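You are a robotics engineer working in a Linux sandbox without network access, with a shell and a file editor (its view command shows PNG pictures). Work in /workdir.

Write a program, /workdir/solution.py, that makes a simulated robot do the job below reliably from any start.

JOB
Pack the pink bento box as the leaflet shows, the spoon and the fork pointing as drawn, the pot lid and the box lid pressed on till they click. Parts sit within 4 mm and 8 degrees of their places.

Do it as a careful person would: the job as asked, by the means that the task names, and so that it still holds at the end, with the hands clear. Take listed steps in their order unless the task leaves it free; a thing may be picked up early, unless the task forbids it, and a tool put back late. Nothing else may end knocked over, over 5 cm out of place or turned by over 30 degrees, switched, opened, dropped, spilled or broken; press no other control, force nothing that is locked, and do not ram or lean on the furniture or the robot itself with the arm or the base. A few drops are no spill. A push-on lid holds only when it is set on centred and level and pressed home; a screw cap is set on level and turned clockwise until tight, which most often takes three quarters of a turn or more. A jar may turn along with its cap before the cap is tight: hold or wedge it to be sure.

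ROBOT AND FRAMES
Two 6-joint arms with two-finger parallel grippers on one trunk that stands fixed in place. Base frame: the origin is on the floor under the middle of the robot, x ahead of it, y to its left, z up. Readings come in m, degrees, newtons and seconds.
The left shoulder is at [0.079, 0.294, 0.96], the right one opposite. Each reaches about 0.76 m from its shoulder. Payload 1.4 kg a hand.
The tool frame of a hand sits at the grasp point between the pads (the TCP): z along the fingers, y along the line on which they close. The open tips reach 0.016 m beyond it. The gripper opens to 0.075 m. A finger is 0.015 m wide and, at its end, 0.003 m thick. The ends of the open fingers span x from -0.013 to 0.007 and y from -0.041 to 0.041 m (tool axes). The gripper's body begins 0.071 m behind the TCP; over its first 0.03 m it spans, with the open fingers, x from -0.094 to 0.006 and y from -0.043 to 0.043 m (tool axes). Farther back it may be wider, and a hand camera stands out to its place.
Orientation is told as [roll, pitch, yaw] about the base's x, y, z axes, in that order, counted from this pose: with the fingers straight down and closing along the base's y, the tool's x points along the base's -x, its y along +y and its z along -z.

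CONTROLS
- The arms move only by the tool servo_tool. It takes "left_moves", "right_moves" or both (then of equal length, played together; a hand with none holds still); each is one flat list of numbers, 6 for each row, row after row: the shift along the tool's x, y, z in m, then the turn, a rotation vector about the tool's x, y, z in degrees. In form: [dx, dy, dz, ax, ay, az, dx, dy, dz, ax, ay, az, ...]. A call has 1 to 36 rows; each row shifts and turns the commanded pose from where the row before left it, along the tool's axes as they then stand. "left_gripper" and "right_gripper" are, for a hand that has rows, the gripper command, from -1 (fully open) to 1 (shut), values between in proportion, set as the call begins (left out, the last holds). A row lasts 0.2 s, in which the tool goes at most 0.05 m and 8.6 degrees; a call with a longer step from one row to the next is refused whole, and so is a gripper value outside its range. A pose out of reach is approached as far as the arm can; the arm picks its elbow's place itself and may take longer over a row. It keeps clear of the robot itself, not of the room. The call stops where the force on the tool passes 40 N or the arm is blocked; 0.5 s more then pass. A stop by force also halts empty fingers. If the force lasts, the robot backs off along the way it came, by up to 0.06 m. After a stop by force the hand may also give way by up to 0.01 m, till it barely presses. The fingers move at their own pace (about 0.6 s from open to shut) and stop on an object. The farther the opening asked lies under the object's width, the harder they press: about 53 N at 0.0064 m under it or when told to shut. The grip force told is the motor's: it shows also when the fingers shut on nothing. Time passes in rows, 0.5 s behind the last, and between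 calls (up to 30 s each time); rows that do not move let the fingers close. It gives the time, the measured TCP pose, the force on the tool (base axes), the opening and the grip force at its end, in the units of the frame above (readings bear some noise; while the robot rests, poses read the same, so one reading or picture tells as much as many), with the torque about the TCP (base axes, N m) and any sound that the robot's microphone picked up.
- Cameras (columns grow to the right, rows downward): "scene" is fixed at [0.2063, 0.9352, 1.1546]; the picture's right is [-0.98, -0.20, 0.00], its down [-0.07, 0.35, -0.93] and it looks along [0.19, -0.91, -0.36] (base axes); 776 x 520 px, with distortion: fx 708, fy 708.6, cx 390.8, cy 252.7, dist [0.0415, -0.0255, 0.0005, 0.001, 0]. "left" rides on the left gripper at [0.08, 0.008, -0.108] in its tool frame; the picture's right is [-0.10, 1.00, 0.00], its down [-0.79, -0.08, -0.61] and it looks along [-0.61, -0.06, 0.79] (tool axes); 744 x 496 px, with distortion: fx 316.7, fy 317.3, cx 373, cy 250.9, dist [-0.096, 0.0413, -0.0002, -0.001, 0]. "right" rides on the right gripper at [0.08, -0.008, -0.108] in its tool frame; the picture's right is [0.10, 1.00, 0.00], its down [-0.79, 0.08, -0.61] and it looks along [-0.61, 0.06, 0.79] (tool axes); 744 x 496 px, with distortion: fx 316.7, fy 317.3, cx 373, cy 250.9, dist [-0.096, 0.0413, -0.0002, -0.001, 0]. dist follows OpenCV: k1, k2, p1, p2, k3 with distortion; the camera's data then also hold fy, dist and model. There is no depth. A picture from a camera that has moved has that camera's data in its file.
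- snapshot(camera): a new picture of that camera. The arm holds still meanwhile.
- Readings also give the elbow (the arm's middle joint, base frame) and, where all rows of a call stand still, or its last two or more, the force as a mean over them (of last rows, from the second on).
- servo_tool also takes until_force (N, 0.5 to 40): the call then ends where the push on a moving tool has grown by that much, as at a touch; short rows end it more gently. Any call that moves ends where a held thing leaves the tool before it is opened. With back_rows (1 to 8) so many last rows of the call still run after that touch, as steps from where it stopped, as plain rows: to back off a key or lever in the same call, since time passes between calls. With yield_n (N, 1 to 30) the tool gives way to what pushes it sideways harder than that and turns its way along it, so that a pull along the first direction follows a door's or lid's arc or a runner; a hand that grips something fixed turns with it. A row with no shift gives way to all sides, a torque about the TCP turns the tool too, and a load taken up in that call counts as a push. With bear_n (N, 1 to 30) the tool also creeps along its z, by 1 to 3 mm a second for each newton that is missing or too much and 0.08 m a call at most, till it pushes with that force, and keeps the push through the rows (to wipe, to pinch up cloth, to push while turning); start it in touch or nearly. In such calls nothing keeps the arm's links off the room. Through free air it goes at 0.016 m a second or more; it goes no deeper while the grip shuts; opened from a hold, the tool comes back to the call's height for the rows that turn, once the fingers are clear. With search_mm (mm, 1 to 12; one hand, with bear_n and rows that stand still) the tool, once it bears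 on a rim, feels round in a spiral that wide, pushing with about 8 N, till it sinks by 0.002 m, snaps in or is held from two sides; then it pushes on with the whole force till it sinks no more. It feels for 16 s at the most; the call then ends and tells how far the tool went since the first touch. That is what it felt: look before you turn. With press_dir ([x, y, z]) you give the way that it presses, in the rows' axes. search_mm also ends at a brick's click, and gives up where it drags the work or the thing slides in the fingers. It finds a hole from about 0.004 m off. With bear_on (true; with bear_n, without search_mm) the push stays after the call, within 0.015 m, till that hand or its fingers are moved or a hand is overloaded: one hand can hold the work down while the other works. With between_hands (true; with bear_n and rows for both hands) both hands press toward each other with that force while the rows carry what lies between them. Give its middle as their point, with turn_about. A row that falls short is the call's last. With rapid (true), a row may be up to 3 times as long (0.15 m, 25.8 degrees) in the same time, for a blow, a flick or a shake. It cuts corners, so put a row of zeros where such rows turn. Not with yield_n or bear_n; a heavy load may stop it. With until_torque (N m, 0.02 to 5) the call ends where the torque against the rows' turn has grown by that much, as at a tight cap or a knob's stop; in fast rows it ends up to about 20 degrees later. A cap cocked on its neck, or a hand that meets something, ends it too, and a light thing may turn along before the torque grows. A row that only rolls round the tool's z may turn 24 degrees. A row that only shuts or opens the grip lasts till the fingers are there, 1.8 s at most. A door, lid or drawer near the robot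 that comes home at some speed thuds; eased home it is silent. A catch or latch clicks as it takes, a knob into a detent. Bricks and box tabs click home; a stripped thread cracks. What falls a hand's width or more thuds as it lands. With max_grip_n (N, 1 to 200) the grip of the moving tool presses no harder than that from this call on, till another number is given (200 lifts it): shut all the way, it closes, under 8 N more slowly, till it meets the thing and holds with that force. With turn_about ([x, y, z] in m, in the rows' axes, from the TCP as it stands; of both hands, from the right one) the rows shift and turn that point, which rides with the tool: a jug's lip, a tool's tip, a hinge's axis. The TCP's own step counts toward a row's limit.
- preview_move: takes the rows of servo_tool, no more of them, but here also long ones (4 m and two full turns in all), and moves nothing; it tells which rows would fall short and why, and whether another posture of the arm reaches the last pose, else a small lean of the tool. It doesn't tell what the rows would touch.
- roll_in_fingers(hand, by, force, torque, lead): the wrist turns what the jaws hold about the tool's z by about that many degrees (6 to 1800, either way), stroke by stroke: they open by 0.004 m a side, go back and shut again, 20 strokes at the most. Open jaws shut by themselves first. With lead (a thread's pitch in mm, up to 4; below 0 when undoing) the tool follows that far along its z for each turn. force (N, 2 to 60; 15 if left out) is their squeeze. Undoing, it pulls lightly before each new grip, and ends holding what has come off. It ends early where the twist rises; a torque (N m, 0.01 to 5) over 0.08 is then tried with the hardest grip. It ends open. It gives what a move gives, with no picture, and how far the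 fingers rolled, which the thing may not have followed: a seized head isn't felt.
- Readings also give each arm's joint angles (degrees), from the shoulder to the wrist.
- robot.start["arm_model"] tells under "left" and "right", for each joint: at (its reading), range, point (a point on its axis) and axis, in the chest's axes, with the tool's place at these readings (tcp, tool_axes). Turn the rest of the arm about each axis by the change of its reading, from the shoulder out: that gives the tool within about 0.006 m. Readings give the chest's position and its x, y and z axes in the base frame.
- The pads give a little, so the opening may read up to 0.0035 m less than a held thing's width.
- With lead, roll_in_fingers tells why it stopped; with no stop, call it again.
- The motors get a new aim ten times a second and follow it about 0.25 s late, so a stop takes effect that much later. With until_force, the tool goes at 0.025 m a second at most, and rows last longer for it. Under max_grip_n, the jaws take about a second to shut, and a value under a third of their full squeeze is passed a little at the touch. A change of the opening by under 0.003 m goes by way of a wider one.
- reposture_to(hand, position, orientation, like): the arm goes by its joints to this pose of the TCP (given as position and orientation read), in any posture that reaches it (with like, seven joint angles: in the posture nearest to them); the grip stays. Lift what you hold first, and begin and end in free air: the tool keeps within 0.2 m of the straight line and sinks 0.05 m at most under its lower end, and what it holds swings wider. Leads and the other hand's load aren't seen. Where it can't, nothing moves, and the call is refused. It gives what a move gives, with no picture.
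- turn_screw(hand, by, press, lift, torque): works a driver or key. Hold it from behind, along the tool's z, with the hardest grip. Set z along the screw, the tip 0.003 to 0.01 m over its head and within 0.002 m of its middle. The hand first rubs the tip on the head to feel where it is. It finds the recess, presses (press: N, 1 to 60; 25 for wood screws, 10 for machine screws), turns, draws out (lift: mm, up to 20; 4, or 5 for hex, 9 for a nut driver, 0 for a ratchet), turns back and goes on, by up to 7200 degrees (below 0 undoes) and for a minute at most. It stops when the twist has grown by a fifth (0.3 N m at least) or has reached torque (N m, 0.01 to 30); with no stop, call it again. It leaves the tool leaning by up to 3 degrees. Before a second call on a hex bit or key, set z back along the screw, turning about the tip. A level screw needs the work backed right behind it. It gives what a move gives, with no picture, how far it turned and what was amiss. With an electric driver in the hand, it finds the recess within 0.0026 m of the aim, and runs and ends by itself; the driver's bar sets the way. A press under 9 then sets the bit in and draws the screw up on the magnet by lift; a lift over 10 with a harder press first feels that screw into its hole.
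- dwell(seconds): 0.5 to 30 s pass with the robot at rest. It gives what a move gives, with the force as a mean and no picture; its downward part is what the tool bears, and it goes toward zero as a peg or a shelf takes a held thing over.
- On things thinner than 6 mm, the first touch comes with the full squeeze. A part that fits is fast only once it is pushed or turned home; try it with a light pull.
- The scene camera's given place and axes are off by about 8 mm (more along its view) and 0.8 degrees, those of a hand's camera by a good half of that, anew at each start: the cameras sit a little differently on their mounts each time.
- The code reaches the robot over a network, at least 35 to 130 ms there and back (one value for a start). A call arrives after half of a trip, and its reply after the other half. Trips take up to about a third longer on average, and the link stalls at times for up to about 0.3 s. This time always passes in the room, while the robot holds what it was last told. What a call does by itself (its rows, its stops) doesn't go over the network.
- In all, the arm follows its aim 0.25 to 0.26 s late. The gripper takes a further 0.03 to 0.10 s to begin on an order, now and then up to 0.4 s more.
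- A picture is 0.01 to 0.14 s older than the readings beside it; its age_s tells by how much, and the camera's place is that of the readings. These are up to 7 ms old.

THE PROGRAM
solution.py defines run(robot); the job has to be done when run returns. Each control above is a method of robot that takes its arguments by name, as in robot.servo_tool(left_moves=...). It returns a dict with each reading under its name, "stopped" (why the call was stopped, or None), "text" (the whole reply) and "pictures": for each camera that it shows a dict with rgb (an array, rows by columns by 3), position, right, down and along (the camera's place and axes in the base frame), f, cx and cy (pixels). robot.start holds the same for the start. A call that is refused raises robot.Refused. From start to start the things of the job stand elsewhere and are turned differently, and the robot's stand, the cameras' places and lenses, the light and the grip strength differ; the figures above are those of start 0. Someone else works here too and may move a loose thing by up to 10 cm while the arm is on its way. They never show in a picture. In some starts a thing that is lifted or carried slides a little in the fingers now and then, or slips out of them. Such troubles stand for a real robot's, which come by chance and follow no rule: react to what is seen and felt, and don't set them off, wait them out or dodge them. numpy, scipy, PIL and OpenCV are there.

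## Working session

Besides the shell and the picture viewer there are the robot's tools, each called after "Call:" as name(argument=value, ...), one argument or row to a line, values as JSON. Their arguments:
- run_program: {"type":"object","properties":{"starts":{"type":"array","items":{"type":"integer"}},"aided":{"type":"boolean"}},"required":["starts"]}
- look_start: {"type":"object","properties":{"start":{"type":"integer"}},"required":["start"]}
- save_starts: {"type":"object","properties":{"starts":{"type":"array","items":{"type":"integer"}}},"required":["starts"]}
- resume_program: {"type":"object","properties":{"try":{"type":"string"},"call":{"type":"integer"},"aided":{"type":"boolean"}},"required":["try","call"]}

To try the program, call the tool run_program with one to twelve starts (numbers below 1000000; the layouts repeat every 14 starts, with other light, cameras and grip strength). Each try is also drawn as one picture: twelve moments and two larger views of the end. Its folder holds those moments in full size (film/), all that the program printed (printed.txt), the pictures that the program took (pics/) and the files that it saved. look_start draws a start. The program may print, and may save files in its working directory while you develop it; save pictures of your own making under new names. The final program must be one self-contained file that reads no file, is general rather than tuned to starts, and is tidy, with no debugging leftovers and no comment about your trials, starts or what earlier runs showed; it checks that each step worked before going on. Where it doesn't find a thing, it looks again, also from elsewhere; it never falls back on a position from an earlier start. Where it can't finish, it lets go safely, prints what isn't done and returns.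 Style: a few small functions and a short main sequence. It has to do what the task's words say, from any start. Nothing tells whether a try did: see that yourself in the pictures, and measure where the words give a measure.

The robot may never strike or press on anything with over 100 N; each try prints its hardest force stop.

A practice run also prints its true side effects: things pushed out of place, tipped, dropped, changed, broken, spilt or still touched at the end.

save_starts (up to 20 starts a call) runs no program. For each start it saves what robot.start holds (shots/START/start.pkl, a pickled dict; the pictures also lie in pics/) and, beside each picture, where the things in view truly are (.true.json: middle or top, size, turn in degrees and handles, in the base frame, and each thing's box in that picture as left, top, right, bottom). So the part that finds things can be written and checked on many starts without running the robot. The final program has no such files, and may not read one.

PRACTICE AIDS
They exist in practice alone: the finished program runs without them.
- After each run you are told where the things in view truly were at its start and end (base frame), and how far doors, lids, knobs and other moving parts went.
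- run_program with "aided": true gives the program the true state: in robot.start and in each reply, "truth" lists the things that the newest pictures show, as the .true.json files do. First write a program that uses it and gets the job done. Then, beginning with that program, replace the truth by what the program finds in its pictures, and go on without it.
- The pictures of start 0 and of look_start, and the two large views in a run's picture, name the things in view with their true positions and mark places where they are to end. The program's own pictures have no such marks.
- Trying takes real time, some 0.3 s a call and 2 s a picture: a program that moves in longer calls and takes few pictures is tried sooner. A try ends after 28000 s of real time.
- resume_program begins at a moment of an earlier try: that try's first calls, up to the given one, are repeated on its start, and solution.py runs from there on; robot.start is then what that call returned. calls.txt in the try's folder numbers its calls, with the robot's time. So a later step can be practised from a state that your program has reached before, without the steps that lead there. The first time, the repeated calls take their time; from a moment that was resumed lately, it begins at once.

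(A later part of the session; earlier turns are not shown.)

```bash
cd /workdir/runs; for r in $(ls -d 05[2-9]*); do echo $r; cut -c1-190 $r/log.txt; done
```

```text
052_start87
resumed /workdir/runs/040_start87/cp_83.pkl 147.2 147.2
== step 0 long divider call 83 t=147 cpu=1
  plan long divider left 4.3 [665. 223. 782. -98.  20.  35.] b51 -> 0.9 [415. -24. 788. -90.  20.   0.] b58 
   [86] fit long divider 0.88/0.97 moved [-0.1 -5.5 -2.8 0.2 -0.3 0.0] true [-1.3 -3.9 -2.8 0.2 -0.3 0.6] tilt 0
   [88] fit long divider 0.73/0.93 moved [-0.0 1.8 0.0 -0.7 0.0 -0.6] true [-1.3 -2.2 -2.7 -0.5 -0.3 -0.0] tilt 0
   [92] fit long divider 0.67/1.00 moved [-0.0 -0.1 0.0 -0.1 0.0 0.0] true [-1.3 -2.3 -2.7 -0.6 -0.3 0.0] tilt 0
   [95] gripped w 2.1 slid [0.9 0.0 0.6 -0.0 0.0 -0.0]
   [99] fit box 0.93/0.90 moved [2.3 1.6 0.8 0.9 -0.3 -0.1] true [2.3 1.6 0.8 0.9 -0.3 -0.1] tilt 0
   [99] look 0.92,0.92,0.92/0.41 [-0.1 0.3 0.4 0.2 -0.3 0.2] true [-4.0 0.0 68.0] yaw 28.0 tilt 4 off [-4.9 -0.9 74.9 -0.2 1.3 27.8] F [-2.6 1.5 0.4] w 1.8
   [100] go z64.0 yaw28.0 off [-0.2 0.2 64.7 -0.3 -0.0 27.9] F [0.5 -0.8 0.4] w 1.8
   [101] go z58.0 yaw28.0 off [-1.3 1.8 61.9 0.3 0.1 28.1] F [0.2 -0.5 1.0] w 1.8
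   [102] go z46.0 yaw28.0 off [1.6 -1.1 42.7 0.0 -0.0 27.9] F [-0.4 0.6 0.4] w 1.8
   [103] goT z45.0 yaw12.0 off [1.6 -0.8 45.3 -0.4 -0.3 12.4] F [-1.5 0.5 -0.1] w 1.8
   [104] goT z45.0 off [2.3 -0.6 44.2 -0.4 -0.5 0.3] F [-3.1 3.1 0.8] w 1.8
   [105] go z46.0 x0.0 y-0.6 r0.0 off [1.4 -1.2 45.0 -0.3 -0.4 0.2] F [-0.3 -0.3 0.5] w 1.8
   [106] fit box 0.85/0.91 moved [-0.5 0.5 0.1 0.1 -0.3 -0.3] true [0.9 1.1 0.8 1.0 -0.6 -0.4] tilt 0
   [106] look 0.69,0.69,0.69/0.34 [-0.5 -0.3 0.1 1.3 -0.1 0.5] true [2.0 -1.0 40.0] yaw 1.0 tilt 4 off [3.7 -1.0 45.1 -0.4 -1.1 -0.4] F [-0.3 -0.3 0.5] w 1.8
   [107] go z42.0 x0.0 y-1.0 r0.0 off [0.6 -0.9 41.6 -0.1 -0.4 0.2] F [3.4 -3.2 -1.6] w 1.8
   [108] go z39.0 x0.0 y-1.0 r0.0 off [0.3 -0.2 39.1 -0.1 0.0 -0.1] F [1.7 -1.0 0.8] w 1.8
   [109] goT z27.0 x0.0 y-1.0 r0.0 off [0.1 -0.6 34.3 0.1 0.1 0.0] F [0.1 -0.4 3.7] w 1.8
   [110] fit box 0.79/0.90 moved [0.1 0.4 -0.3 0.1 0.1 0.2] true [2.0 1.5 0.5 1.1 -0.6 -0.2] tilt 0
   [110] look 0.68,0.68,0.68/0.25 [0.3 -0.1 0.0 0.2 0.1 -0.0] true [-1.0 0.0 29.0] yaw 1.0 tilt 4 off [0.2 -1.3 34.4 -0.1 -0.2 -0.2] F [0.1 -0.4 3.7] w 1.8
Trying again: the long divider does not slip in.
   [114] fit box 0.94/0.89 moved [4.3 -0.3 0.4 -0.2 0.3 -0.2] true [2.3 2.2 0.9 0.8 -0.3 -0.4] tilt 0
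   [114] look 0.90,0.90,0.90/0.41 [0.3 0.4 -0.1 -1.5 -0.0 -0.6] true [-9.0 1.0 69.0] yaw 29.0 tilt 6 off [-9.3 1.4 77.0 1.3 1.6 29.1] F [0.9 -1.5 1.0] w 1.8
   [115] go z64.0 yaw28.0 off [4.3 -4.4 58.9 -1.2 -0.7 28.2] F [-1.1 1.7 0.7] w 1.8
   [116] go z58.0 yaw28.0 off [-2.5 3.1 61.5 0.6 0.4 28.2] F [1.7 -1.2 -0.1] w 1.8
   [117] go z46.0 yaw28.0 off [-0.9 0.7 46.1 0.3 -0.1 28.1] F [-0.1 0.0 0.8] w 1.8
   [118] goT z45.0 yaw12.0 off [1.6 -1.0 43.0 -0.3 0.1 11.9] F [-1.0 1.3 -0.2] w 1.8
   [119] goT z45.0 off [1.4 -1.7 42.9 -0.6 0.1 0.1] F [-2.6 2.7 -0.1] w 1.8
   [120] go z46.0 x0.0 y-1.7 r0.0 off [3.0 -1.3 43.8 -0.4 -0.2 -0.4] F [0.0 -0.2 -0.9] w 1.8
   [121] fit box 0.83/0.91 moved [-1.2 0.5 0.3 0.2 -0.3 -0.3] true [1.0 1.7 1.3 1.1 -0.6 0.3] tilt 0
   [121] look 0.70,0.70,0.70/0.33 [-0.6 -0.3 0.0 1.4 -0.0 0.7] true [5.0 0.1 38.0] yaw 1.0 tilt 3 off [6.3 -1.0 43.6 -0.6 -1.0 -1.3] F [0.0 -0.2 -0.9] w 1.8
   [122] go z42.0 x1.3 y-1.0 r0.0 off [1.8 -0.7 41.4 0.1 0.0 0.0] F [2.1 -2.7 -0.2] w 1.8
   [123] go z39.0 x1.3 y-1.0 r0.0 off [0.3 -0.1 40.7 0.2 0.3 -0.1] F [-2.1 2.0 0.5] w 1.8
   [124] goT z27.0 x1.3 y-1.0 r0.0 off [0.5 0.2 35.4 0.4 0.4 0.1] F [0.8 0.6 3.7] w 1.8
   [125] fit box 0.78/0.90 moved [0.2 1.0 -0.6 -0.1 -0.0 0.4] true [1.2 1.7 0.7 1.0 -0.7 -0.3] tilt 0
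   [125] look 0.68,0.68,0.68/0.27 [0.2 -0.0 0.0 0.1 0.1 -0.1] true [-1.0 0.0 29.0] yaw 1.0 tilt 5 off [0.4 -1.1 35.9 0.4 0.4 -0.2] F [0.8 0.6 3.7] w 1.8
Trying again: the long divider does not slip in.
   [129] fit box 0.93/0.86 moved [7.3 -4.2 0.4 -0.2 0.3 -0.1] true [2.5 1.5 1.1 0.8 -0.3 -0.4] tilt 0
   [129] look 0.92,0.92,0.92/0.41 [0.5 0.3 0.1 -1.5 -0.2 -0.7] true [-13.0 5.0 69.0] yaw 29.0 tilt 5 off [-13.4 5.1 75.8 0.8 1.3 29.1] F [0.6 -0.7 1.9] w 1.8
   [130] go z64.0 yaw28.0 off [-0.3 -1.9 62.5 -0.3 0.3 28.4] F [2.4 -2.4 0.0] w 1.8
   [131] go z58.0 yaw28.0 off [1.5 -1.6 57.7 -0.3 -0.2 28.3] F [-0.9 -0.4 0.4] w 1.8
   [132] go z46.0 yaw28.0 off [-0.4 0.5 47.3 0.1 0.1 27.7] F [1.6 -1.8 1.2] w 1.8
   [133] goT z45.0 yaw12.0 off [2.2 -1.0 44.3 -0.2 -0.3 12.1] F [-3.1 1.8 0.3] w 1.8
   [134] goT z45.0 off [2.0 -1.5 44.3 -0.6 0.0 0.1] F [-1.9 1.8 -0.3] w 1.8
   [135] go z46.0 x0.0 y-1.5 r0.0 off [0.9 -1.3 46.3 -0.2 0.0 -0.0] F [2.3 -1.1 -0.1] w 1.8
   [136] fit box 0.84/0.91 moved [-1.4 0.4 0.6 0.2 -0.2 -0.2] true [1.1 0.9 1.7 1.0 -0.6 -0.6] tilt 0
   [136] look 0.63,0.63,0.63/0.35 [-0.7 -0.3 -0.1 1.2 0.1 0.6] true [3.0 -1.0 40.0] yaw 0.0 tilt 3 off [4.0 -0.9 46.0 -0.5 -0.7 -0.8] F [2.3 -1.1 -0.1] w 1.8
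   [137] go z42.0 x-1.3 y-0.9 r0.0 off [-0.6 -0.5 43.1 -0.1 -0.0 -0.1] F [0.2 -0.1 0.4] w 1.8
   [138] go z39.0 x-1.3 y-0.9 r0.0 off [-0.4 -0.8 39.7 0.0 0.0 -0.1] F [-0.1 0.0 1.7] w 1.8
   [139] goT z27.0 x-1.3 y-0.9 r0.0 off [-0.4 -0.8 33.8 -0.1 -0.0 -0.0] F [-2.8 1.4 2.6] w 1.8
   [140] fit box 0.78/0.90 moved [-0.2 0.2 -1.2 -0.0 0.1 0.1] true [1.9 1.1 0.5 1.0 -0.4 -0.5] tilt 0
   [140] look 0.63,0.63,0.63/0.29 [0.2 -0.1 0.0 0.3 0.1 0.1] true [-1.0 0.0 29.0] yaw 1.0 tilt 4 off [0.1 -1.2 34.9 -0.1 -0.4 -0.3] F [-2.8 1.4 2.6] w 1.8
Trying again: the long divider does not slip in.
   [144] fit box 0.93/0.89 moved [2.9 -1.5 0.3 -0.1 0.2 -0.1] true [1.8 1.6 0.9 0.9 -0.3 -0.6] tilt 0
   [144] look 0.90,0.90,0.90/0.41 [0.4 0.4 0.1 -1.5 -0.1 -0.6] true [-8.0 2.0 64.0] yaw 29.0 tilt 5 off [-8.2 0.9 71.4 1.0 1.3 29.1] F [0.1 0.2 0.1] w 1.8
   [145] go z64.0 yaw28.0 off [0.8 -0.7 65.7 -0.3 0.0 28.1] F [0.9 -0.6 1.1] w 1.8
   [146] go z58.0 yaw28.0 off [-0.8 -0.1 58.8 -0.0 0.1 28.3] F [1.0 -1.3 0.8] w 1.8
   [147] go z46.0 yaw28.0 off [-0.6 2.2 46.8 0.1 0.1 28.1] F [1.9 -0.8 0.2] w 1.8
   [148] goT z45.0 yaw12.0 off [2.9 -0.3 43.6 -0.4 -0.3 11.9] F [-1.5 1.8 -0.4] w 1.8
   [149] goT z45.0 off [2.6 -1.4 43.2 -0.7 -0.3 -0.2] F [-3.7 2.1 -0.8] w 1.8
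   [150] go z46.0 x0.0 y-1.4 r0.0 off [3.0 -1.5 41.9 -0.4 -0.3 -0.3] F [1.4 -0.8 0.0] w 1.8
   [151] fit box 0.83/0.90 moved [-0.6 0.1 0.5 0.1 -0.4 -0.2] true [1.3 0.8 1.4 1.0 -0.7 0.2] tilt 0
   [151] look 0.70,0.70,0.70/0.32 [-0.5 -0.3 -0.1 1.4 0.1 0.7] true [4.0 -0.9 36.0] yaw 0.0 tilt 3 off [5.7 -1.2 41.6 -0.6 -1.0 -1.2] F [1.4 -0.8 0.0] w 1.8
   [152] go z42.0 x2.6 y-1.2 r0.0 off [3.7 -1.2 41.7 0.0 -0.2 0.1] F [2.1 -1.3 -0.4] w 1.8
   [153] go z39.0 x2.6 y-1.2 r0.0 off [3.5 -1.3 41.1 0.0 -0.2 -0.0] F [0.3 -0.4 2.4] w 1.8
   [154] goT z27.0 x2.6 y-1.2 r0.0 off [3.8 -0.8 40.7 0.0 -0.2 -0.0] F [-0.6 0.4 8.0] w 1.8
   [155] fit box 0.82/0.91 moved [0.1 0.1 -1.0 -0.1 0.1 -0.0] true [1.4 0.9 0.4 0.9 -0.6 0.2] tilt 0
   [155] look 0.73,0.73,0.73/0.30 [-0.1 -0.1 -0.1 0.0 0.0 0.0] true [2.0 -1.0 36.0] yaw 2.0 tilt 4 off [3.7 -0.8 41.8 0.1 -0.3 -0.0] F [-0.6 0.4 8.0] w 1.8
Trying again: the long divider does not slip in.
   [159] fit box 0.93/0.89 moved [1.1 0.8 0.6 -0.0 0.4 -0.0] true [2.4 2.7 1.0 0.8 -0.2 0.2] tilt 0
   [159] look 0.92,0.92,0.92/0.41 [0.7 0.4 0.0 -1.5 0.0 -0.7] true [-6.0 0.9 67.0] yaw 30.0 tilt 5 off [-6.5 -0.2 74.4 0.4 1.0 29.1] F [1.9 -2.1 1.0] w 1.8
   [160] go z64.0 yaw28.0 off [0.8 -2.3 62.1 -0.5 -0.2 28.4] F [0.3 -0.1 0.5] w 1.8
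   [161] go z58.0 yaw28.0 off [0.2 -1.0 57.8 -0.2 0.0 28.0] F [1.2 -0.5 0.9] w 1.8
   [162] go z46.0 yaw28.0 off [-0.8 -0.0 46.0 0.1 0.1 28.1] F [-2.2 0.5 0.1] w 1.8
   [163] goT z45.0 yaw12.0 off [0.8 -1.2 43.9 -0.4 0.0 12.2] F [0.7 -1.5 0.9] w 1.8
   [164] goT z45.0 off [1.1 -1.8 43.1 -0.5 -0.2 -0.2] F [-3.3 2.7 0.1] w 1.8
   [165] go z46.0 x0.0 y-1.8 r0.0 off [0.8 -1.8 43.6 -0.3 -0.2 -0.1] F [1.0 -1.4 -1.1] w 1.8
   [166] fit box 0.83/0.91 moved [-1.0 -0.1 0.4 0.2 -0.3 -0.2] true [1.4 1.6 1.5 1.0 -0.6 -0.1] tilt 0
   [166] look 0.70,0.70,0.70/0.33 [-0.7 -0.4 -0.0 1.4 -0.1 0.7] true [3.0 0.1 38.0] yaw 0.0 tilt 3 off [3.8 -0.8 43.5 -0.5 -0.9 -1.0] F [1.0 -1.4 -1.1] w 1.8
   [167] go z42.0 x-2.6 y-0.8 r0.0 off [0.4 -0.9 39.5 -0.1 -0.3 -0.3] F [0.5 -0.6 -0.4] w 1.8
   [168] go z39.0 x-2.6 y-0.8 r0.0 off [-1.6 0.3 40.6 0.0 -0.1 0.1] F [0.1 -0.5 0.5] w 1.8
   [169] goT z27.0 x-2.6 y-0.8 r0.0 off [-2.4 0.3 34.8 0.3 0.1 0.1] F [-3.0 3.2 2.5] w 1.8
   [170] fit box 0.78/0.90 moved [-1.8 1.1 -0.9 0.0 0.1 -0.2] true [0.6 1.7 0.6 1.0 -0.5 -0.3] tilt 0
   [170] look 0.68,0.68,0.68/0.26 [0.3 -0.0 0.0 0.0 0.1 -0.1] true [-2.0 -0.0 29.0] yaw 1.0 tilt 5 off [-0.6 -1.0 35.5 0.3 -0.1 0.4] F [-3.0 3.2 2.5] w 1.8
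Trying again: the long divider does not slip in.
   [174] fit box 0.94/0.89 moved [3.7 -0.2 0.6 -0.2 0.2 -0.4] true [2.3 2.4 1.2 0.8 -0.3 -0.7] tilt 0
   [174] look 0.93,0.93,0.93/0.41 [0.5 0.4 0.1 -1.5 -0.2 -0.6] true [-10.0 1.8 70.0] yaw 29.0 tilt 5 off [-10.3 0.9 77.2 1.0 1.4 29.3] F [-0.9 0.8 0.6] w 1.8
   [175] go z64.0 yaw28.0 off [-0.5 -2.5 62.5 -0.4 0.3 28.3] F [-0.2 -0.2 0.7] w 1.8
   [176] go z58.0 yaw28.0 off [1.0 -0.9 56.6 -0.2 -0.1 28.2] F [-0.2 0.2 0.3] w 1.8
   [177] go z46.0 yaw28.0 off [0.5 -0.9 45.5 -0.2 -0.1 28.2] F [0.2 -0.2 1.0] w 1.8
   [178] goT z45.0 yaw12.0 off [1.6 -0.6 42.7 -0.4 0.2 12.2] F [-2.1 1.5 0.0] w 1.8
   [179] goT z45.0 off [2.0 -1.0 42.7 -0.6 -0.1 0.0] F [-2.5 3.0 -0.2] w 1.8
   [180] go z46.0 x0.0 y-1.0 r0.0 off [1.9 -1.0 44.1 -0.5 -0.2 -0.2] F [-1.1 0.7 -0.9] w 1.8
   [181] fit box 0.83/0.91 moved [-1.0 0.5 0.2 0.2 -0.3 -0.3] true [1.3 1.0 1.4 1.0 -0.6 -0.0] tilt 0
   [181] look 0.66,0.66,0.66/0.34 [-0.8 -0.3 -0.2 1.4 0.1 0.7] true [3.0 -0.9 39.0] yaw 0.0 tilt 3 off [4.9 -0.8 44.3 -0.8 -0.9 -1.0] F [-1.1 0.7 -0.9] w 1.8
   [182] go z42.0 x0.0 y-0.8 r0.0 off [0.7 -0.2 40.7 -0.0 -0.1 -0.1] F [0.1 -0.5 -1.3] w 1.8
   [183] go z39.0 x0.0 y-0.8 r0.0 off [-0.4 -0.2 37.6 0.2 0.3 -0.1] F [1.7 -1.9 -0.2] w 1.8
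   [184] goT z27.0 x0.0 y-0.8 r0.0 off [0.1 -0.2 34.7 0.3 0.2 -0.1] F [-0.8 1.3 3.5] w 1.8
   [185] fit box 0.78/0.90 moved [-0.3 0.5 -0.7 0.1 0.0 0.3] true [1.1 1.5 0.6 1.0 -0.6 0.3] tilt 0
   [185] look 0.69,0.69,0.69/0.25 [0.3 0.0 0.1 0.2 0.1 -0.1] true [-1.0 -0.0 29.0] yaw 1.0 tilt 4 off [0.4 -1.0 35.2 0.1 -0.0 -0.3] F [-0.8 1.3 3.5] w 1.8
Trying again: the long divider does not slip in.
Trying again: the long divider does not get to its place.
   [189] look 0.85,0.85,0.85/0.41 [0.5 0.3 0.0 -1.4 -0.1 -0.4] true [-1.3 0.8 7.6 -1.2 0.5 -1.2] tilt 4 off [2.2 -1.3 31.6 -0.5 -1.2 0.9] F [-0.5 -0.1 0.4] w 1.8
   [190] go z25.0 x0.0 off [-2.1 1.3 23.8 0.0 0.2 0.0] F [-2.5 1.2 -0.4] w 1.8
   [191] go z25.0 x0.0 off [0.6 -1.0 25.9 -0.2 -0.3 0.1] F [-0.6 1.2 -0.1] w 1.8
   [192] go z25.0 x0.0 off [0.9 -0.2 25.5 -0.2 -0.1 0.1] F [0.1 -0.3 0.0] w 1.8
   [193] look 0.78,0.78,0.78/0.41 [-0.0 -0.0 -0.0 0.0 0.1 -0.0] true [-0.2 0.1 7.5 -0.0 0.1 -0.9] tilt 3 off [0.9 -0.2 25.5 -0.1 -0.0 0.1] F [0.1 -0.3 0.0] w 1.8
   [194] go z19.0 x0.0 off [1.4 -1.9 20.0 -0.1 -0.3 -0.1] F [1.4 -0.6 0.4] w 1.8
   [195] go z13.0 off [0.5 0.5 12.9 -0.0 -0.0 0.1] F [-0.3 -0.1 1.5] w 1.8
   [196] go z8.0 off [-1.3 0.8 6.6 0.4 0.4 -0.1] F [0.2 0.5 0.6] w 1.8
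   [197] goT z2.0 off [-0.3 1.5 5.9 0.3 0.3 0.1] F [0.2 0.4 6.8] w 1.8
   [198] goT z2.0 off [-0.8 0.9 5.8 0.3 0.3 0.0] F [0.4 0.4 8.5] w 1.8
   [199] go z6.0 off [-0.1 1.1 6.3 0.1 0.1 0.2] F [1.1 -0.4 0.4] w 1.8
   [200] goT z2.0 off [-1.1 0.3 6.1 0.1 0.1 -0.1] F [0.0 0.7 6.2] w 1.8
   [201] goT z2.0 off [0.2 1.2 6.3 0.1 0.1 0.2] F [-1.5 0.2 5.4] w 1.8
   [202] go z6.0 off [-1.2 -0.1 6.1 0.1 0.1 -0.1] F [-1.3 1.1 2.7] w 1.8
   [203] goT z2.0 off [0.1 1.2 6.0 0.1 -0.0 0.1] F [-0.4 0.3 4.3] w 1.8
   [204] goT z2.0 off [0.1 1.0 6.1 -0.0 0.1 0.2] F [-0.7 1.1 5.1] w 1.8
FAIL another exception occurred:

Traceback (most recent call last):
  File "solution.py", line 1646, in run
    pack(sc,STEPS[i]);th=list(packed)[-1];print('  END',th.name,rel(th.name,th.pose,place_of(STEPS[i])))
    ~~~~^^^^^^^^^^^^^
  File "solution.py", line 1502, in pack
    bring(scene, thing, raised(place, step.drop * MM), step.set_down, box)
    ~~~~~^^^^^^^^^^^^^^^^^^^^^^^^^^^^^^^^^^^^^^^^^^^^^^^^^^^^^^^^^^^^^^^^^
  File "solution.py", line 1426, in bring
    search(scene, box)
    ~~~~~~^^^^^^^^^^^^
  File "solution.py", line 1653, in search
    def search(sc,th): raise RuntimeError('search '+th.name)
                       ^^^^^^^^^^^^^^^^^^^^^^^^^^^^^^^^^^^^^
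RuntimeError: search box

053_start88
resumed /workdir/runs/040_start88/cp_107.pkl 176.7 176.7
== step 0 long divider call 107 t=177 cpu=1
  plan long divider left 4.7 [695. 377. 781.  96.  15. -42.] b52 -> 0.1 [420.  75. 788. -90.  15.   0.] b77 
   [109] fit long divider 0.96/1.00 moved [4.9 -3.9 0.4 0.0 -0.2 0.6] true [3.6 -6.5 0.4 0.0 -0.2 -0.1] tilt 0
   [111] fit long divider 0.91/0.87 moved [-0.8 2.8 -0.4 -0.2 -0.2 0.2] true [2.8 -3.6 0.0 -0.2 -0.5 0.0] tilt 0
   [115] fit long divider 0.90/0.80 moved [0.0 -0.2 0.8 0.2 -0.1 0.1] true [2.8 -3.8 0.9 -0.0 -0.5 0.1] tilt 0
   [118] gripped w 2.1 slid [1.2 0.0 0.3 0.0 0.0 0.0]
   [123] fit box 0.93/0.92 moved [-1.4 -0.7 2.3 0.5 0.1 0.3] true [-0.4 0.3 2.3 0.5 0.1 0.3] tilt 0
   [123] look 0.67,0.67,0.67/0.42 [1.5 0.4 1.1 0.3 -0.2 -0.0] true [0.0 -3.0 61.0] yaw 28.0 tilt 5 off [-0.9 -3.5 67.5 -0.2 0.6 27.7] F [-1.4 0.3 0.8] w 2.1
   [124] go z64.0 yaw28.0 off [-0.3 -0.2 65.7 0.1 0.4 27.9] F [-0.8 0.5 -0.9] w 2.1
   [125] go z58.0 yaw28.0 off [-0.5 -0.1 58.1 0.0 -0.2 28.1] F [0.0 0.1 0.8] w 2.1
   [126] go z46.0 yaw28.0 off [0.2 -0.0 46.1 -0.1 -0.1 27.9] F [0.4 -0.2 0.3] w 2.1
   [127] goT z45.0 yaw12.0 off [0.9 0.6 44.7 -0.2 0.1 11.7] F [1.3 0.0 0.7] w 2.1
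   [128] goT z45.0 off [2.1 0.5 44.7 -0.3 0.1 -0.4] F [-2.2 0.4 -0.5] w 2.1
   [129] go z46.0 x0.0 y0.5 r0.0 off [2.3 0.8 45.0 -0.4 0.1 -0.1] F [-2.4 1.6 0.3] w 2.1
   [130] fit box 0.88/0.90 moved [0.4 1.9 -0.2 -0.0 -0.3 -0.6] true [-1.1 0.2 2.1 0.5 -0.2 -0.3] tilt 0
   [130] look 0.39,0.39,0.39/0.37 [-0.0 0.0 0.0 0.0 0.0 0.0] true [2.0 -1.0 40.0] yaw 0.0 tilt 5 off [2.2 -1.1 45.3 -0.4 0.4 0.5] F [-2.4 1.6 0.3] w 2.1
   [131] go z42.0 x0.0 y-1.1 r0.0 off [0.5 -1.5 42.5 -0.2 -0.0 0.1] F [-2.6 1.6 0.3] w 2.1
   [132] go z39.0 x0.0 y-1.1 r0.0 off [-0.7 -1.0 40.2 -0.1 0.1 0.1] F [-0.1 0.6 1.0] w 2.1
   [133] goT z27.0 x0.0 y-1.1 r0.0 off [-1.1 -0.8 37.1 0.2 0.2 0.0] F [0.8 -0.5 4.5] w 2.1
   [134] fit box 0.87/0.89 moved [-0.2 0.2 0.1 0.2 -0.2 -0.1] true [-1.3 0.4 2.2 0.7 -0.4 -0.4] tilt 0
   [134] look 0.35,0.35,0.35/0.31 [-0.0 0.0 0.0 0.0 0.0 0.0] true [-1.0 0.0 31.0] yaw 0.0 tilt 5 off [-0.8 -0.9 37.0 0.0 0.4 0.1] F [0.8 -0.5 4.5] w 2.1
Trying again: the long divider does not slip in.
   [138] fit box 0.92/0.91 moved [7.1 11.5 0.0 -0.1 0.5 -4.2] true [-0.3 2.8 2.4 0.6 0.2 0.4] tilt 0
   [138] look 0.80,0.80,0.80/0.42 [0.0 0.0 0.0 0.0 0.0 0.0] true [-10.1 -10.9 64.0] yaw 33.0 tilt 6 off [-10.6 -11.0 71.3 0.9 -0.2 31.9] F [1.4 -0.8 0.8] w 2.1
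   [139] go z64.0 yaw28.0 off [-0.7 -0.4 63.1 -0.1 0.0 28.4] F [-1.0 0.2 -0.3] w 2.1
   [140] go z58.0 yaw28.0 off [0.6 0.2 58.6 -0.2 -0.2 28.0] F [0.5 1.0 -0.6] w 2.1
   [141] go z46.0 yaw28.0 off [0.6 -0.2 46.1 -0.2 -0.1 27.9] F [1.4 -1.1 1.4] w 2.1
   [142] goT z45.0 yaw12.0 off [1.5 -0.1 43.9 -0.4 0.2 11.6] F [-0.9 0.0 0.3] w 2.1
   [143] goT z45.0 off [1.8 -0.9 43.7 -0.3 0.1 -0.1] F [-2.0 1.0 -0.3] w 2.1
   [144] go z46.0 x0.0 y-0.9 r0.0 off [1.9 -0.8 44.4 -0.2 0.1 -0.5] F [0.3 0.0 -1.0] w 2.1
   [145] fit box 0.89/0.90 moved [-0.2 0.4 0.2 0.1 -0.4 -0.7] true [-1.2 0.1 2.6 0.6 -0.2 -0.3] tilt 0
   [145] look 0.35,0.35,0.35/0.36 [0.0 0.0 0.0 0.0 0.0 0.0] true [3.1 -0.7 39.0] yaw 0.0 tilt 5 off [2.4 -1.0 44.2 -0.3 0.4 0.3] F [0.3 0.0 -1.0] w 2.1
   [146] go z42.0 x1.3 y-1.0 r0.0 off [1.8 -1.3 43.6 0.0 -0.0 -0.1] F [-0.3 0.8 -0.7] w 2.1
   [147] go z39.0 x1.3 y-1.0 r0.0 off [1.9 -1.0 40.9 -0.1 -0.2 0.2] F [-1.8 1.2 3.3] w 2.1
   [148] goT z27.0 x1.3 y-1.0 r0.0 off [1.0 -1.0 40.0 -0.1 -0.0 0.1] F [0.2 0.2 8.9] w 2.3
   [149] fit box 0.90/0.89 moved [-0.2 -0.1 -1.3 -0.1 -0.1 -0.1] true [-1.4 0.0 1.3 0.6 -0.3 -0.4] tilt 0
   [149] look 0.33,0.33,0.33/0.33 [0.0 0.0 0.0 0.0 0.0 0.0] true [2.1 -0.8 36.0] yaw 0.0 tilt 5 off [1.3 -1.0 41.3 -0.0 0.1 0.2] F [0.2 0.2 8.9] w 2.3
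Trying again: the long divider does not slip in.
   [153] fit box 0.92/0.94 moved [1.6 1.6 0.6 -0.1 0.3 -0.1] true [0.2 1.6 2.0 0.5 0.0 -0.5] tilt 0
   [153] look 0.75,0.75,0.75/0.42 [0.1 -0.1 -0.1 0.0 0.1 0.0] true [-3.9 -1.3 68.0] yaw 28.0 tilt 5 off [-4.6 -1.2 74.1 0.5 -0.2 28.2] F [1.7 -0.2 1.1] w 1.9
   [154] go z64.0 yaw28.0 off [-0.8 0.2 66.8 0.1 0.2 28.0] F [0.7 0.2 0.5] w 1.9
   [155] go z58.0 yaw28.0 off [1.3 -0.3 55.8 -0.3 -0.3 27.9] F [0.0 -0.4 1.4] w 1.9
   [156] go z46.0 yaw28.0 off [0.2 -0.5 45.8 -0.2 -0.2 28.3] F [0.5 0.6 1.1] w 1.9
   [157] goT z45.0 yaw12.0 off [1.4 -0.3 43.3 -0.3 0.1 11.7] F [-2.0 -0.2 1.0] w 1.9
   [158] goT z45.0 off [1.3 -0.6 42.8 -0.3 0.0 -0.3] F [-2.7 0.9 -0.9] w 1.9
   [159] go z46.0 x0.0 y-0.6 r0.0 off [1.0 -0.5 44.7 -0.1 0.1 -0.1] F [0.0 -0.3 0.0] w 1.9
   [160] fit box 0.90/0.90 moved [-1.1 0.5 0.9 0.1 -0.2 -0.4] true [-0.7 0.1 2.8 0.6 -0.2 0.1] tilt 0
   [160] look 0.35,0.35,0.35/0.37 [0.0 -0.0 0.0 0.0 0.0 0.0] true [3.1 -0.7 38.0] yaw 1.0 tilt 4 off [2.3 -0.9 43.8 -0.2 0.2 0.3] F [0.0 -0.3 0.0] w 1.9
   [161] go z42.0 x-1.3 y-0.9 r0.0 off [-0.6 -1.4 41.3 -0.3 0.1 -0.1] F [-2.8 0.9 0.4] w 1.9
   [162] go z39.0 x-1.3 y-0.9 r0.0 off [-0.2 -1.0 38.0 0.1 -0.4 0.2] F [-2.8 1.3 -0.1] w 1.9
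   [163] goT z27.0 x-1.3 y-0.9 r0.0 off [-0.9 -0.0 35.3 0.0 0.1 -0.2] F [-0.8 0.4 3.5] w 1.9
   [164] fit box 0.89/0.89 moved [0.3 0.6 -1.1 -0.2 -0.1 -0.2] true [-0.4 0.8 1.7 0.5 -0.2 -0.1] tilt 0
   [164] look 0.35,0.35,0.35/0.31 [0.0 -0.0 0.0 0.0 0.0 0.0] true [-1.0 -0.1 31.0] yaw 0.0 tilt 5 off [-1.2 -0.8 36.4 0.2 0.1 0.1] F [-0.8 0.4 3.5] w 1.9
Trying again: the long divider does not slip in.
   [168] fit box 0.92/0.92 moved [4.4 -0.6 0.5 0.0 0.3 0.4] true [-0.1 0.7 2.2 0.5 0.0 0.3] tilt 0
   [168] look 0.67,0.67,0.67/0.42 [-0.0 0.1 0.1 0.0 -0.0 -0.0] true [-8.2 1.2 68.0] yaw 28.0 tilt 5 off [-9.0 1.9 74.6 0.6 0.3 27.6] F [0.2 -0.1 0.7] w 1.9
   [169] go z64.0 yaw28.0 off [1.7 -0.8 61.1 -0.2 -0.3 28.0] F [3.0 -0.4 -0.8] w 1.9
   [170] go z58.0 yaw28.0 off [1.4 -1.0 58.4 -0.2 -0.2 28.0] F [-0.3 0.5 -0.2] w 1.9
   [171] go z46.0 yaw28.0 off [-1.3 0.3 45.8 -0.1 -0.1 27.9] F [0.3 1.4 0.6] w 1.9
   [172] goT z45.0 yaw12.0 off [3.4 -0.3 43.1 -0.6 -0.2 11.7] F [0.5 0.3 -0.2] w 1.9
   [173] goT z45.0 off [3.1 -0.8 43.7 -0.8 -0.0 -0.0] F [-3.9 1.3 -1.1] w 1.9
   [174] go z46.0 x0.0 y-0.8 r0.0 off [2.7 -0.5 44.4 -0.5 -0.1 -0.1] F [-0.2 -0.5 -0.6] w 1.9
   [175] fit box 0.90/0.90 moved [-0.5 0.5 0.1 0.1 -0.3 -0.3] true [-0.6 0.2 2.4 0.6 -0.3 0.0] tilt 0
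   [175] look 0.36,0.36,0.36/0.38 [-0.0 0.0 0.0 0.0 0.0 0.0] true [4.1 -0.6 39.0] yaw 1.0 tilt 4 off [3.5 -0.8 44.3 -0.6 0.2 0.2] F [-0.2 -0.5 -0.6] w 1.9
   [176] go z42.0 x2.6 y-0.8 r0.0 off [2.6 -0.6 42.7 -0.0 0.3 -0.3] F [-0.2 -0.4 -0.4] w 1.9
   [177] go z39.0 x2.6 y-0.8 r0.0 off [2.9 -0.9 40.8 -0.1 0.1 0.1] F [-0.6 -0.3 3.2] w 1.9
   [178] goT z27.0 x2.6 y-0.8 r0.0 off [2.6 -0.5 40.3 0.0 0.2 -0.0] F [-1.3 0.5 7.2] w 2.3
   [179] fit box 0.90/0.89 moved [-0.1 0.4 -0.7 0.1 -0.1 0.0] true [-0.7 0.6 1.7 0.7 -0.3 0.0] tilt 0
   [179] look 0.36,0.36,0.36/0.35 [-0.0 0.0 0.0 0.0 0.0 0.0] true [3.1 -0.7 36.0] yaw 0.0 tilt 4 off [2.8 -0.8 40.9 -0.1 0.2 -0.0] F [-1.3 0.5 7.2] w 2.3
Trying again: the long divider does not slip in.
   [183] fit box 0.91/0.94 moved [0.1 0.6 0.9 -0.1 0.5 0.1] true [-0.5 1.2 2.6 0.6 0.1 0.1] tilt 0
   [183] look 0.71,0.71,0.71/0.43 [0.2 -0.0 0.1 0.0 -0.1 0.0] true [-3.9 -1.4 66.0] yaw 29.0 tilt 5 off [-4.4 -1.1 72.7 0.9 -0.3 28.0] F [1.4 -1.5 0.9] w 1.8
   [184] go z64.0 yaw28.0 off [1.4 -0.8 62.7 -0.0 -0.0 28.2] F [1.0 0.7 0.2] w 1.8
   [185] go z58.0 yaw28.0 off [2.0 -0.8 55.2 -0.4 -0.6 28.1] F [-0.2 0.2 -0.2] w 1.8
   [186] go z46.0 yaw28.0 off [-1.8 1.1 47.7 -0.0 0.2 28.0] F [-0.1 0.4 0.8] w 1.8
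   [187] goT z45.0 yaw12.0 off [1.9 0.6 43.8 -0.5 0.1 11.7] F [-2.2 1.4 -0.5] w 1.8
   [188] goT z45.0 off [1.6 -0.1 43.8 -0.4 0.1 -0.3] F [-1.9 1.8 -0.6] w 1.8
   [189] go z46.0 x0.0 y-0.1 r0.0 off [1.1 0.5 46.7 -0.2 0.0 -0.1] F [1.9 -0.9 -0.5] w 1.8
   [190] fit box 0.91/0.90 moved [0.3 1.3 0.3 0.2 -0.3 -0.6] true [-1.1 0.4 2.8 0.7 -0.2 0.5] tilt 0
   [190] look 0.37,0.37,0.37/0.39 [-0.0 0.0 -0.0 0.0 0.0 0.0] true [1.1 -0.9 42.0] yaw 1.0 tilt 4 off [1.2 -0.7 46.5 -0.4 0.4 0.4] F [1.9 -0.9 -0.5] w 1.8
   [191] go z42.0 x-2.6 y-0.7 r0.0 off [0.3 -0.7 39.8 -0.4 -0.3 -0.3] F [-1.6 0.0 0.1] w 1.8
   [192] go z39.0 x-2.6 y-0.7 r0.0 off [-2.7 -0.4 40.0 0.3 0.0 0.1] F [-0.2 -0.1 1.1] w 1.8
   [193] goT z27.0 x-2.6 y-0.7 r0.0 off [-2.8 -0.6 34.3 0.1 -0.1 0.1] F [-0.5 0.8 3.1] w 1.8
   [194] fit box 0.89/0.89 moved [-1.2 -0.1 -1.0 -0.1 -0.0 -0.3] true [-1.3 0.4 1.9 0.6 -0.2 0.3] tilt 0
   [194] look 0.36,0.36,0.36/0.31 [-0.0 0.0 -0.0 0.0 0.0 0.0] true [-1.0 -0.1 30.0] yaw 1.0 tilt 4 off [-1.6 -0.6 35.3 0.2 -0.1 0.4] F [-0.5 0.8 3.1] w 1.8
Trying again: the long divider does not slip in.
   [198] fit box 0.91/0.92 moved [4.7 0.9 -0.2 -0.1 0.3 -0.2] true [0.3 2.0 1.7 0.5 0.1 0.0] tilt 0
   [198] look 0.64,0.64,0.64/0.43 [-0.1 0.0 -0.1 -0.0 0.1 -0.0] true [-10.0 -0.2 70.0] yaw 29.0 tilt 5 off [-10.5 -0.8 76.0 0.7 0.2 28.2] F [-0.1 0.3 1.3] w 1.8
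   [199] go z64.0 yaw28.0 off [2.5 -1.3 61.8 -0.2 -0.2 28.1] F [-0.3 1.4 0.2] w 1.8
   [200] go z58.0 yaw28.0 off [1.3 -0.2 57.2 -0.2 -0.3 27.9] F [-0.9 0.4 0.0] w 1.8
   [201] go z46.0 yaw28.0 off [0.4 -0.4 44.7 -0.1 -0.0 28.1] F [0.9 -1.1 0.6] w 1.8
   [202] goT z45.0 yaw12.0 off [0.6 0.0 43.6 -0.4 0.2 12.1] F [-2.6 1.4 0.3] w 1.8
   [203] goT z45.0 off [1.3 -0.5 42.8 -0.5 0.2 0.1] F [-2.7 1.8 -0.2] w 1.8
   [204] go z46.0 x0.0 y-0.5 r0.0 off [2.2 -0.2 45.0 -0.4 -0.1 -0.1] F [-1.0 0.6 -0.9] w 1.8
   [205] fit box 0.89/0.90 moved [-1.0 0.6 0.7 0.1 -0.3 -0.4] true [-1.4 0.4 2.4 0.6 -0.2 0.7] tilt 0
   [205] look 0.39,0.39,0.39/0.37 [0.0 0.0 0.0 0.0 0.0 0.0] true [3.0 0.4 40.0] yaw 1.0 tilt 4 off [3.4 -0.7 44.3 -0.5 0.2 0.2] F [-1.0 0.6 -0.9] w 1.8
   [206] go z42.0 x0.0 y-0.7 r0.0 off [1.4 -1.1 43.6 0.2 -0.0 -0.2] F [-2.0 1.3 -0.8] w 1.8
   [207] go z39.0 x0.0 y-0.7 r0.0 off [-0.1 0.2 37.4 -0.1 0.0 0.1] F [-0.9 1.5 -0.1] w 1.8
   [208] goT z27.0 x0.0 y-0.7 r0.0 off [-1.3 -0.7 34.3 0.2 0.3 0.0] F [-1.1 0.0 3.4] w 1.8
   [209] fit box 0.89/0.89 moved [0.1 -0.1 -0.5 0.0 -0.1 -0.1] true [-1.3 0.4 1.8 0.7 -0.3 -0.4] tilt 0
   [209] look 0.38,0.38,0.38/0.31 [0.0 0.0 0.0 0.0 0.0 0.0] true [-1.0 -0.1 29.0] yaw 0.0 tilt 4 off [-1.3 -0.6 34.8 0.1 0.4 0.2] F [-1.1 0.0 3.4] w 1.8
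Trying again: the long divider does not slip in.
Trying again: the long divider does not get to its place.
   [213] look 0.43,0.43,0.43/0.42 [-0.5 0.0 -0.1 -0.1 -0.2 -0.1] true [0.4 2.1 7.7 0.2 -0.4 -0.1] tilt 4 off [2.0 -1.7 30.7 -0.4 -0.1 0.2] F [0.5 -0.7 0.4] w 1.8
   [214] go z25.0 x0.0 off [-0.3 -0.1 25.9 -0.3 0.0 -0.1] F [0.9 0.3 0.2] w 1.8
   [215] go z25.0 x0.0 off [0.5 0.3 25.5 -0.0 -0.2 0.2] F [0.1 -0.3 0.2] w 1.8
   [216] go z25.0 x0.0 off [-0.6 -0.3 25.6 -0.1 0.1 -0.2] F [-1.1 0.6 0.3] w 1.8
   [217] look 0.42,0.42,0.42/0.42 [-0.2 -0.0 -0.0 0.0 -0.1 -0.0] true [1.4 1.5 7.7 -0.1 -0.3 -0.5] tilt 3 off [-0.7 -0.6 25.7 -0.3 0.2 -0.2] F [-1.1 0.6 0.3] w 1.8
   [218] go z19.0 x0.0 off [1.4 -0.0 18.9 0.1 -0.1 0.1] F [-0.7 -0.2 1.1] w 1.8
   [219] go z13.0 off [-0.1 0.2 12.4 0.2 0.3 0.0] F [0.3 -1.6 0.2] w 1.8
   [220] go z8.0 off [0.2 1.8 7.6 0.1 0.1 0.3] F [-0.5 -0.7 2.3] w 1.8
   [221] goT z2.0 off [-1.1 0.1 7.3 0.1 0.1 -0.0] F [0.1 0.3 6.8] w 1.8
   [222] goT z2.0 off [-0.5 0.6 7.3 0.1 0.1 0.1] F [-0.1 0.7 6.5] w 1.8
   [223] go z6.0 off [-0.8 0.1 7.5 0.1 0.1 0.1] F [-0.7 0.8 3.9] w 1.8
   [224] goT z2.0 off [-0.3 0.7 7.3 0.1 0.1 0.1] F [0.5 0.3 6.6] w 1.8
   [225] goT z2.0 off [-1.0 -0.1 7.0 0.1 0.1 -0.0] F [-1.0 0.2 6.8] w 1.8
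   [226] go z6.0 off [-0.8 -0.1 7.3 0.1 -0.1 -0.1] F [0.9 -0.2 4.5] w 1.8
   [227] goT z2.0 off [0.2 0.9 7.1 0.2 -0.1 0.1] F [-0.1 0.7 6.8] w 1.8
   [228] goT z2.0 off [-0.0 0.4 7.0 0.2 -0.1 0.0] F [-0.2 0.9 7.6] w 1.8
FAIL another exception occurred:

Traceback (most recent call last):
  File "solution.py", line 1646, in run
    pack(sc,STEPS[i]);th=list(packed)[-1];print('  END',th.name,rel(th.name,th.pose,place_of(STEPS[i])))
    ~~~~^^^^^^^^^^^^^
  File "solution.py", line 1502, in pack
    bring(scene, thing, raised(place, step.drop * MM), step.set_down, box)
    ~~~~~^^^^^^^^^^^^^^^^^^^^^^^^^^^^^^^^^^^^^^^^^^^^^^^^^^^^^^^^^^^^^^^^^
  File "solution.py", line 1426, in bring
    search(scene, box)
    ~~~~~~^^^^^^^^^^^^
  File "solution.py", line 1653, in search
    def search(sc,th): raise RuntimeError('search '+th.name)
                       ^^^^^^^^^^^^^^^^^^^^^^^^^^^^^^^^^^^^^
RuntimeError: search box
```

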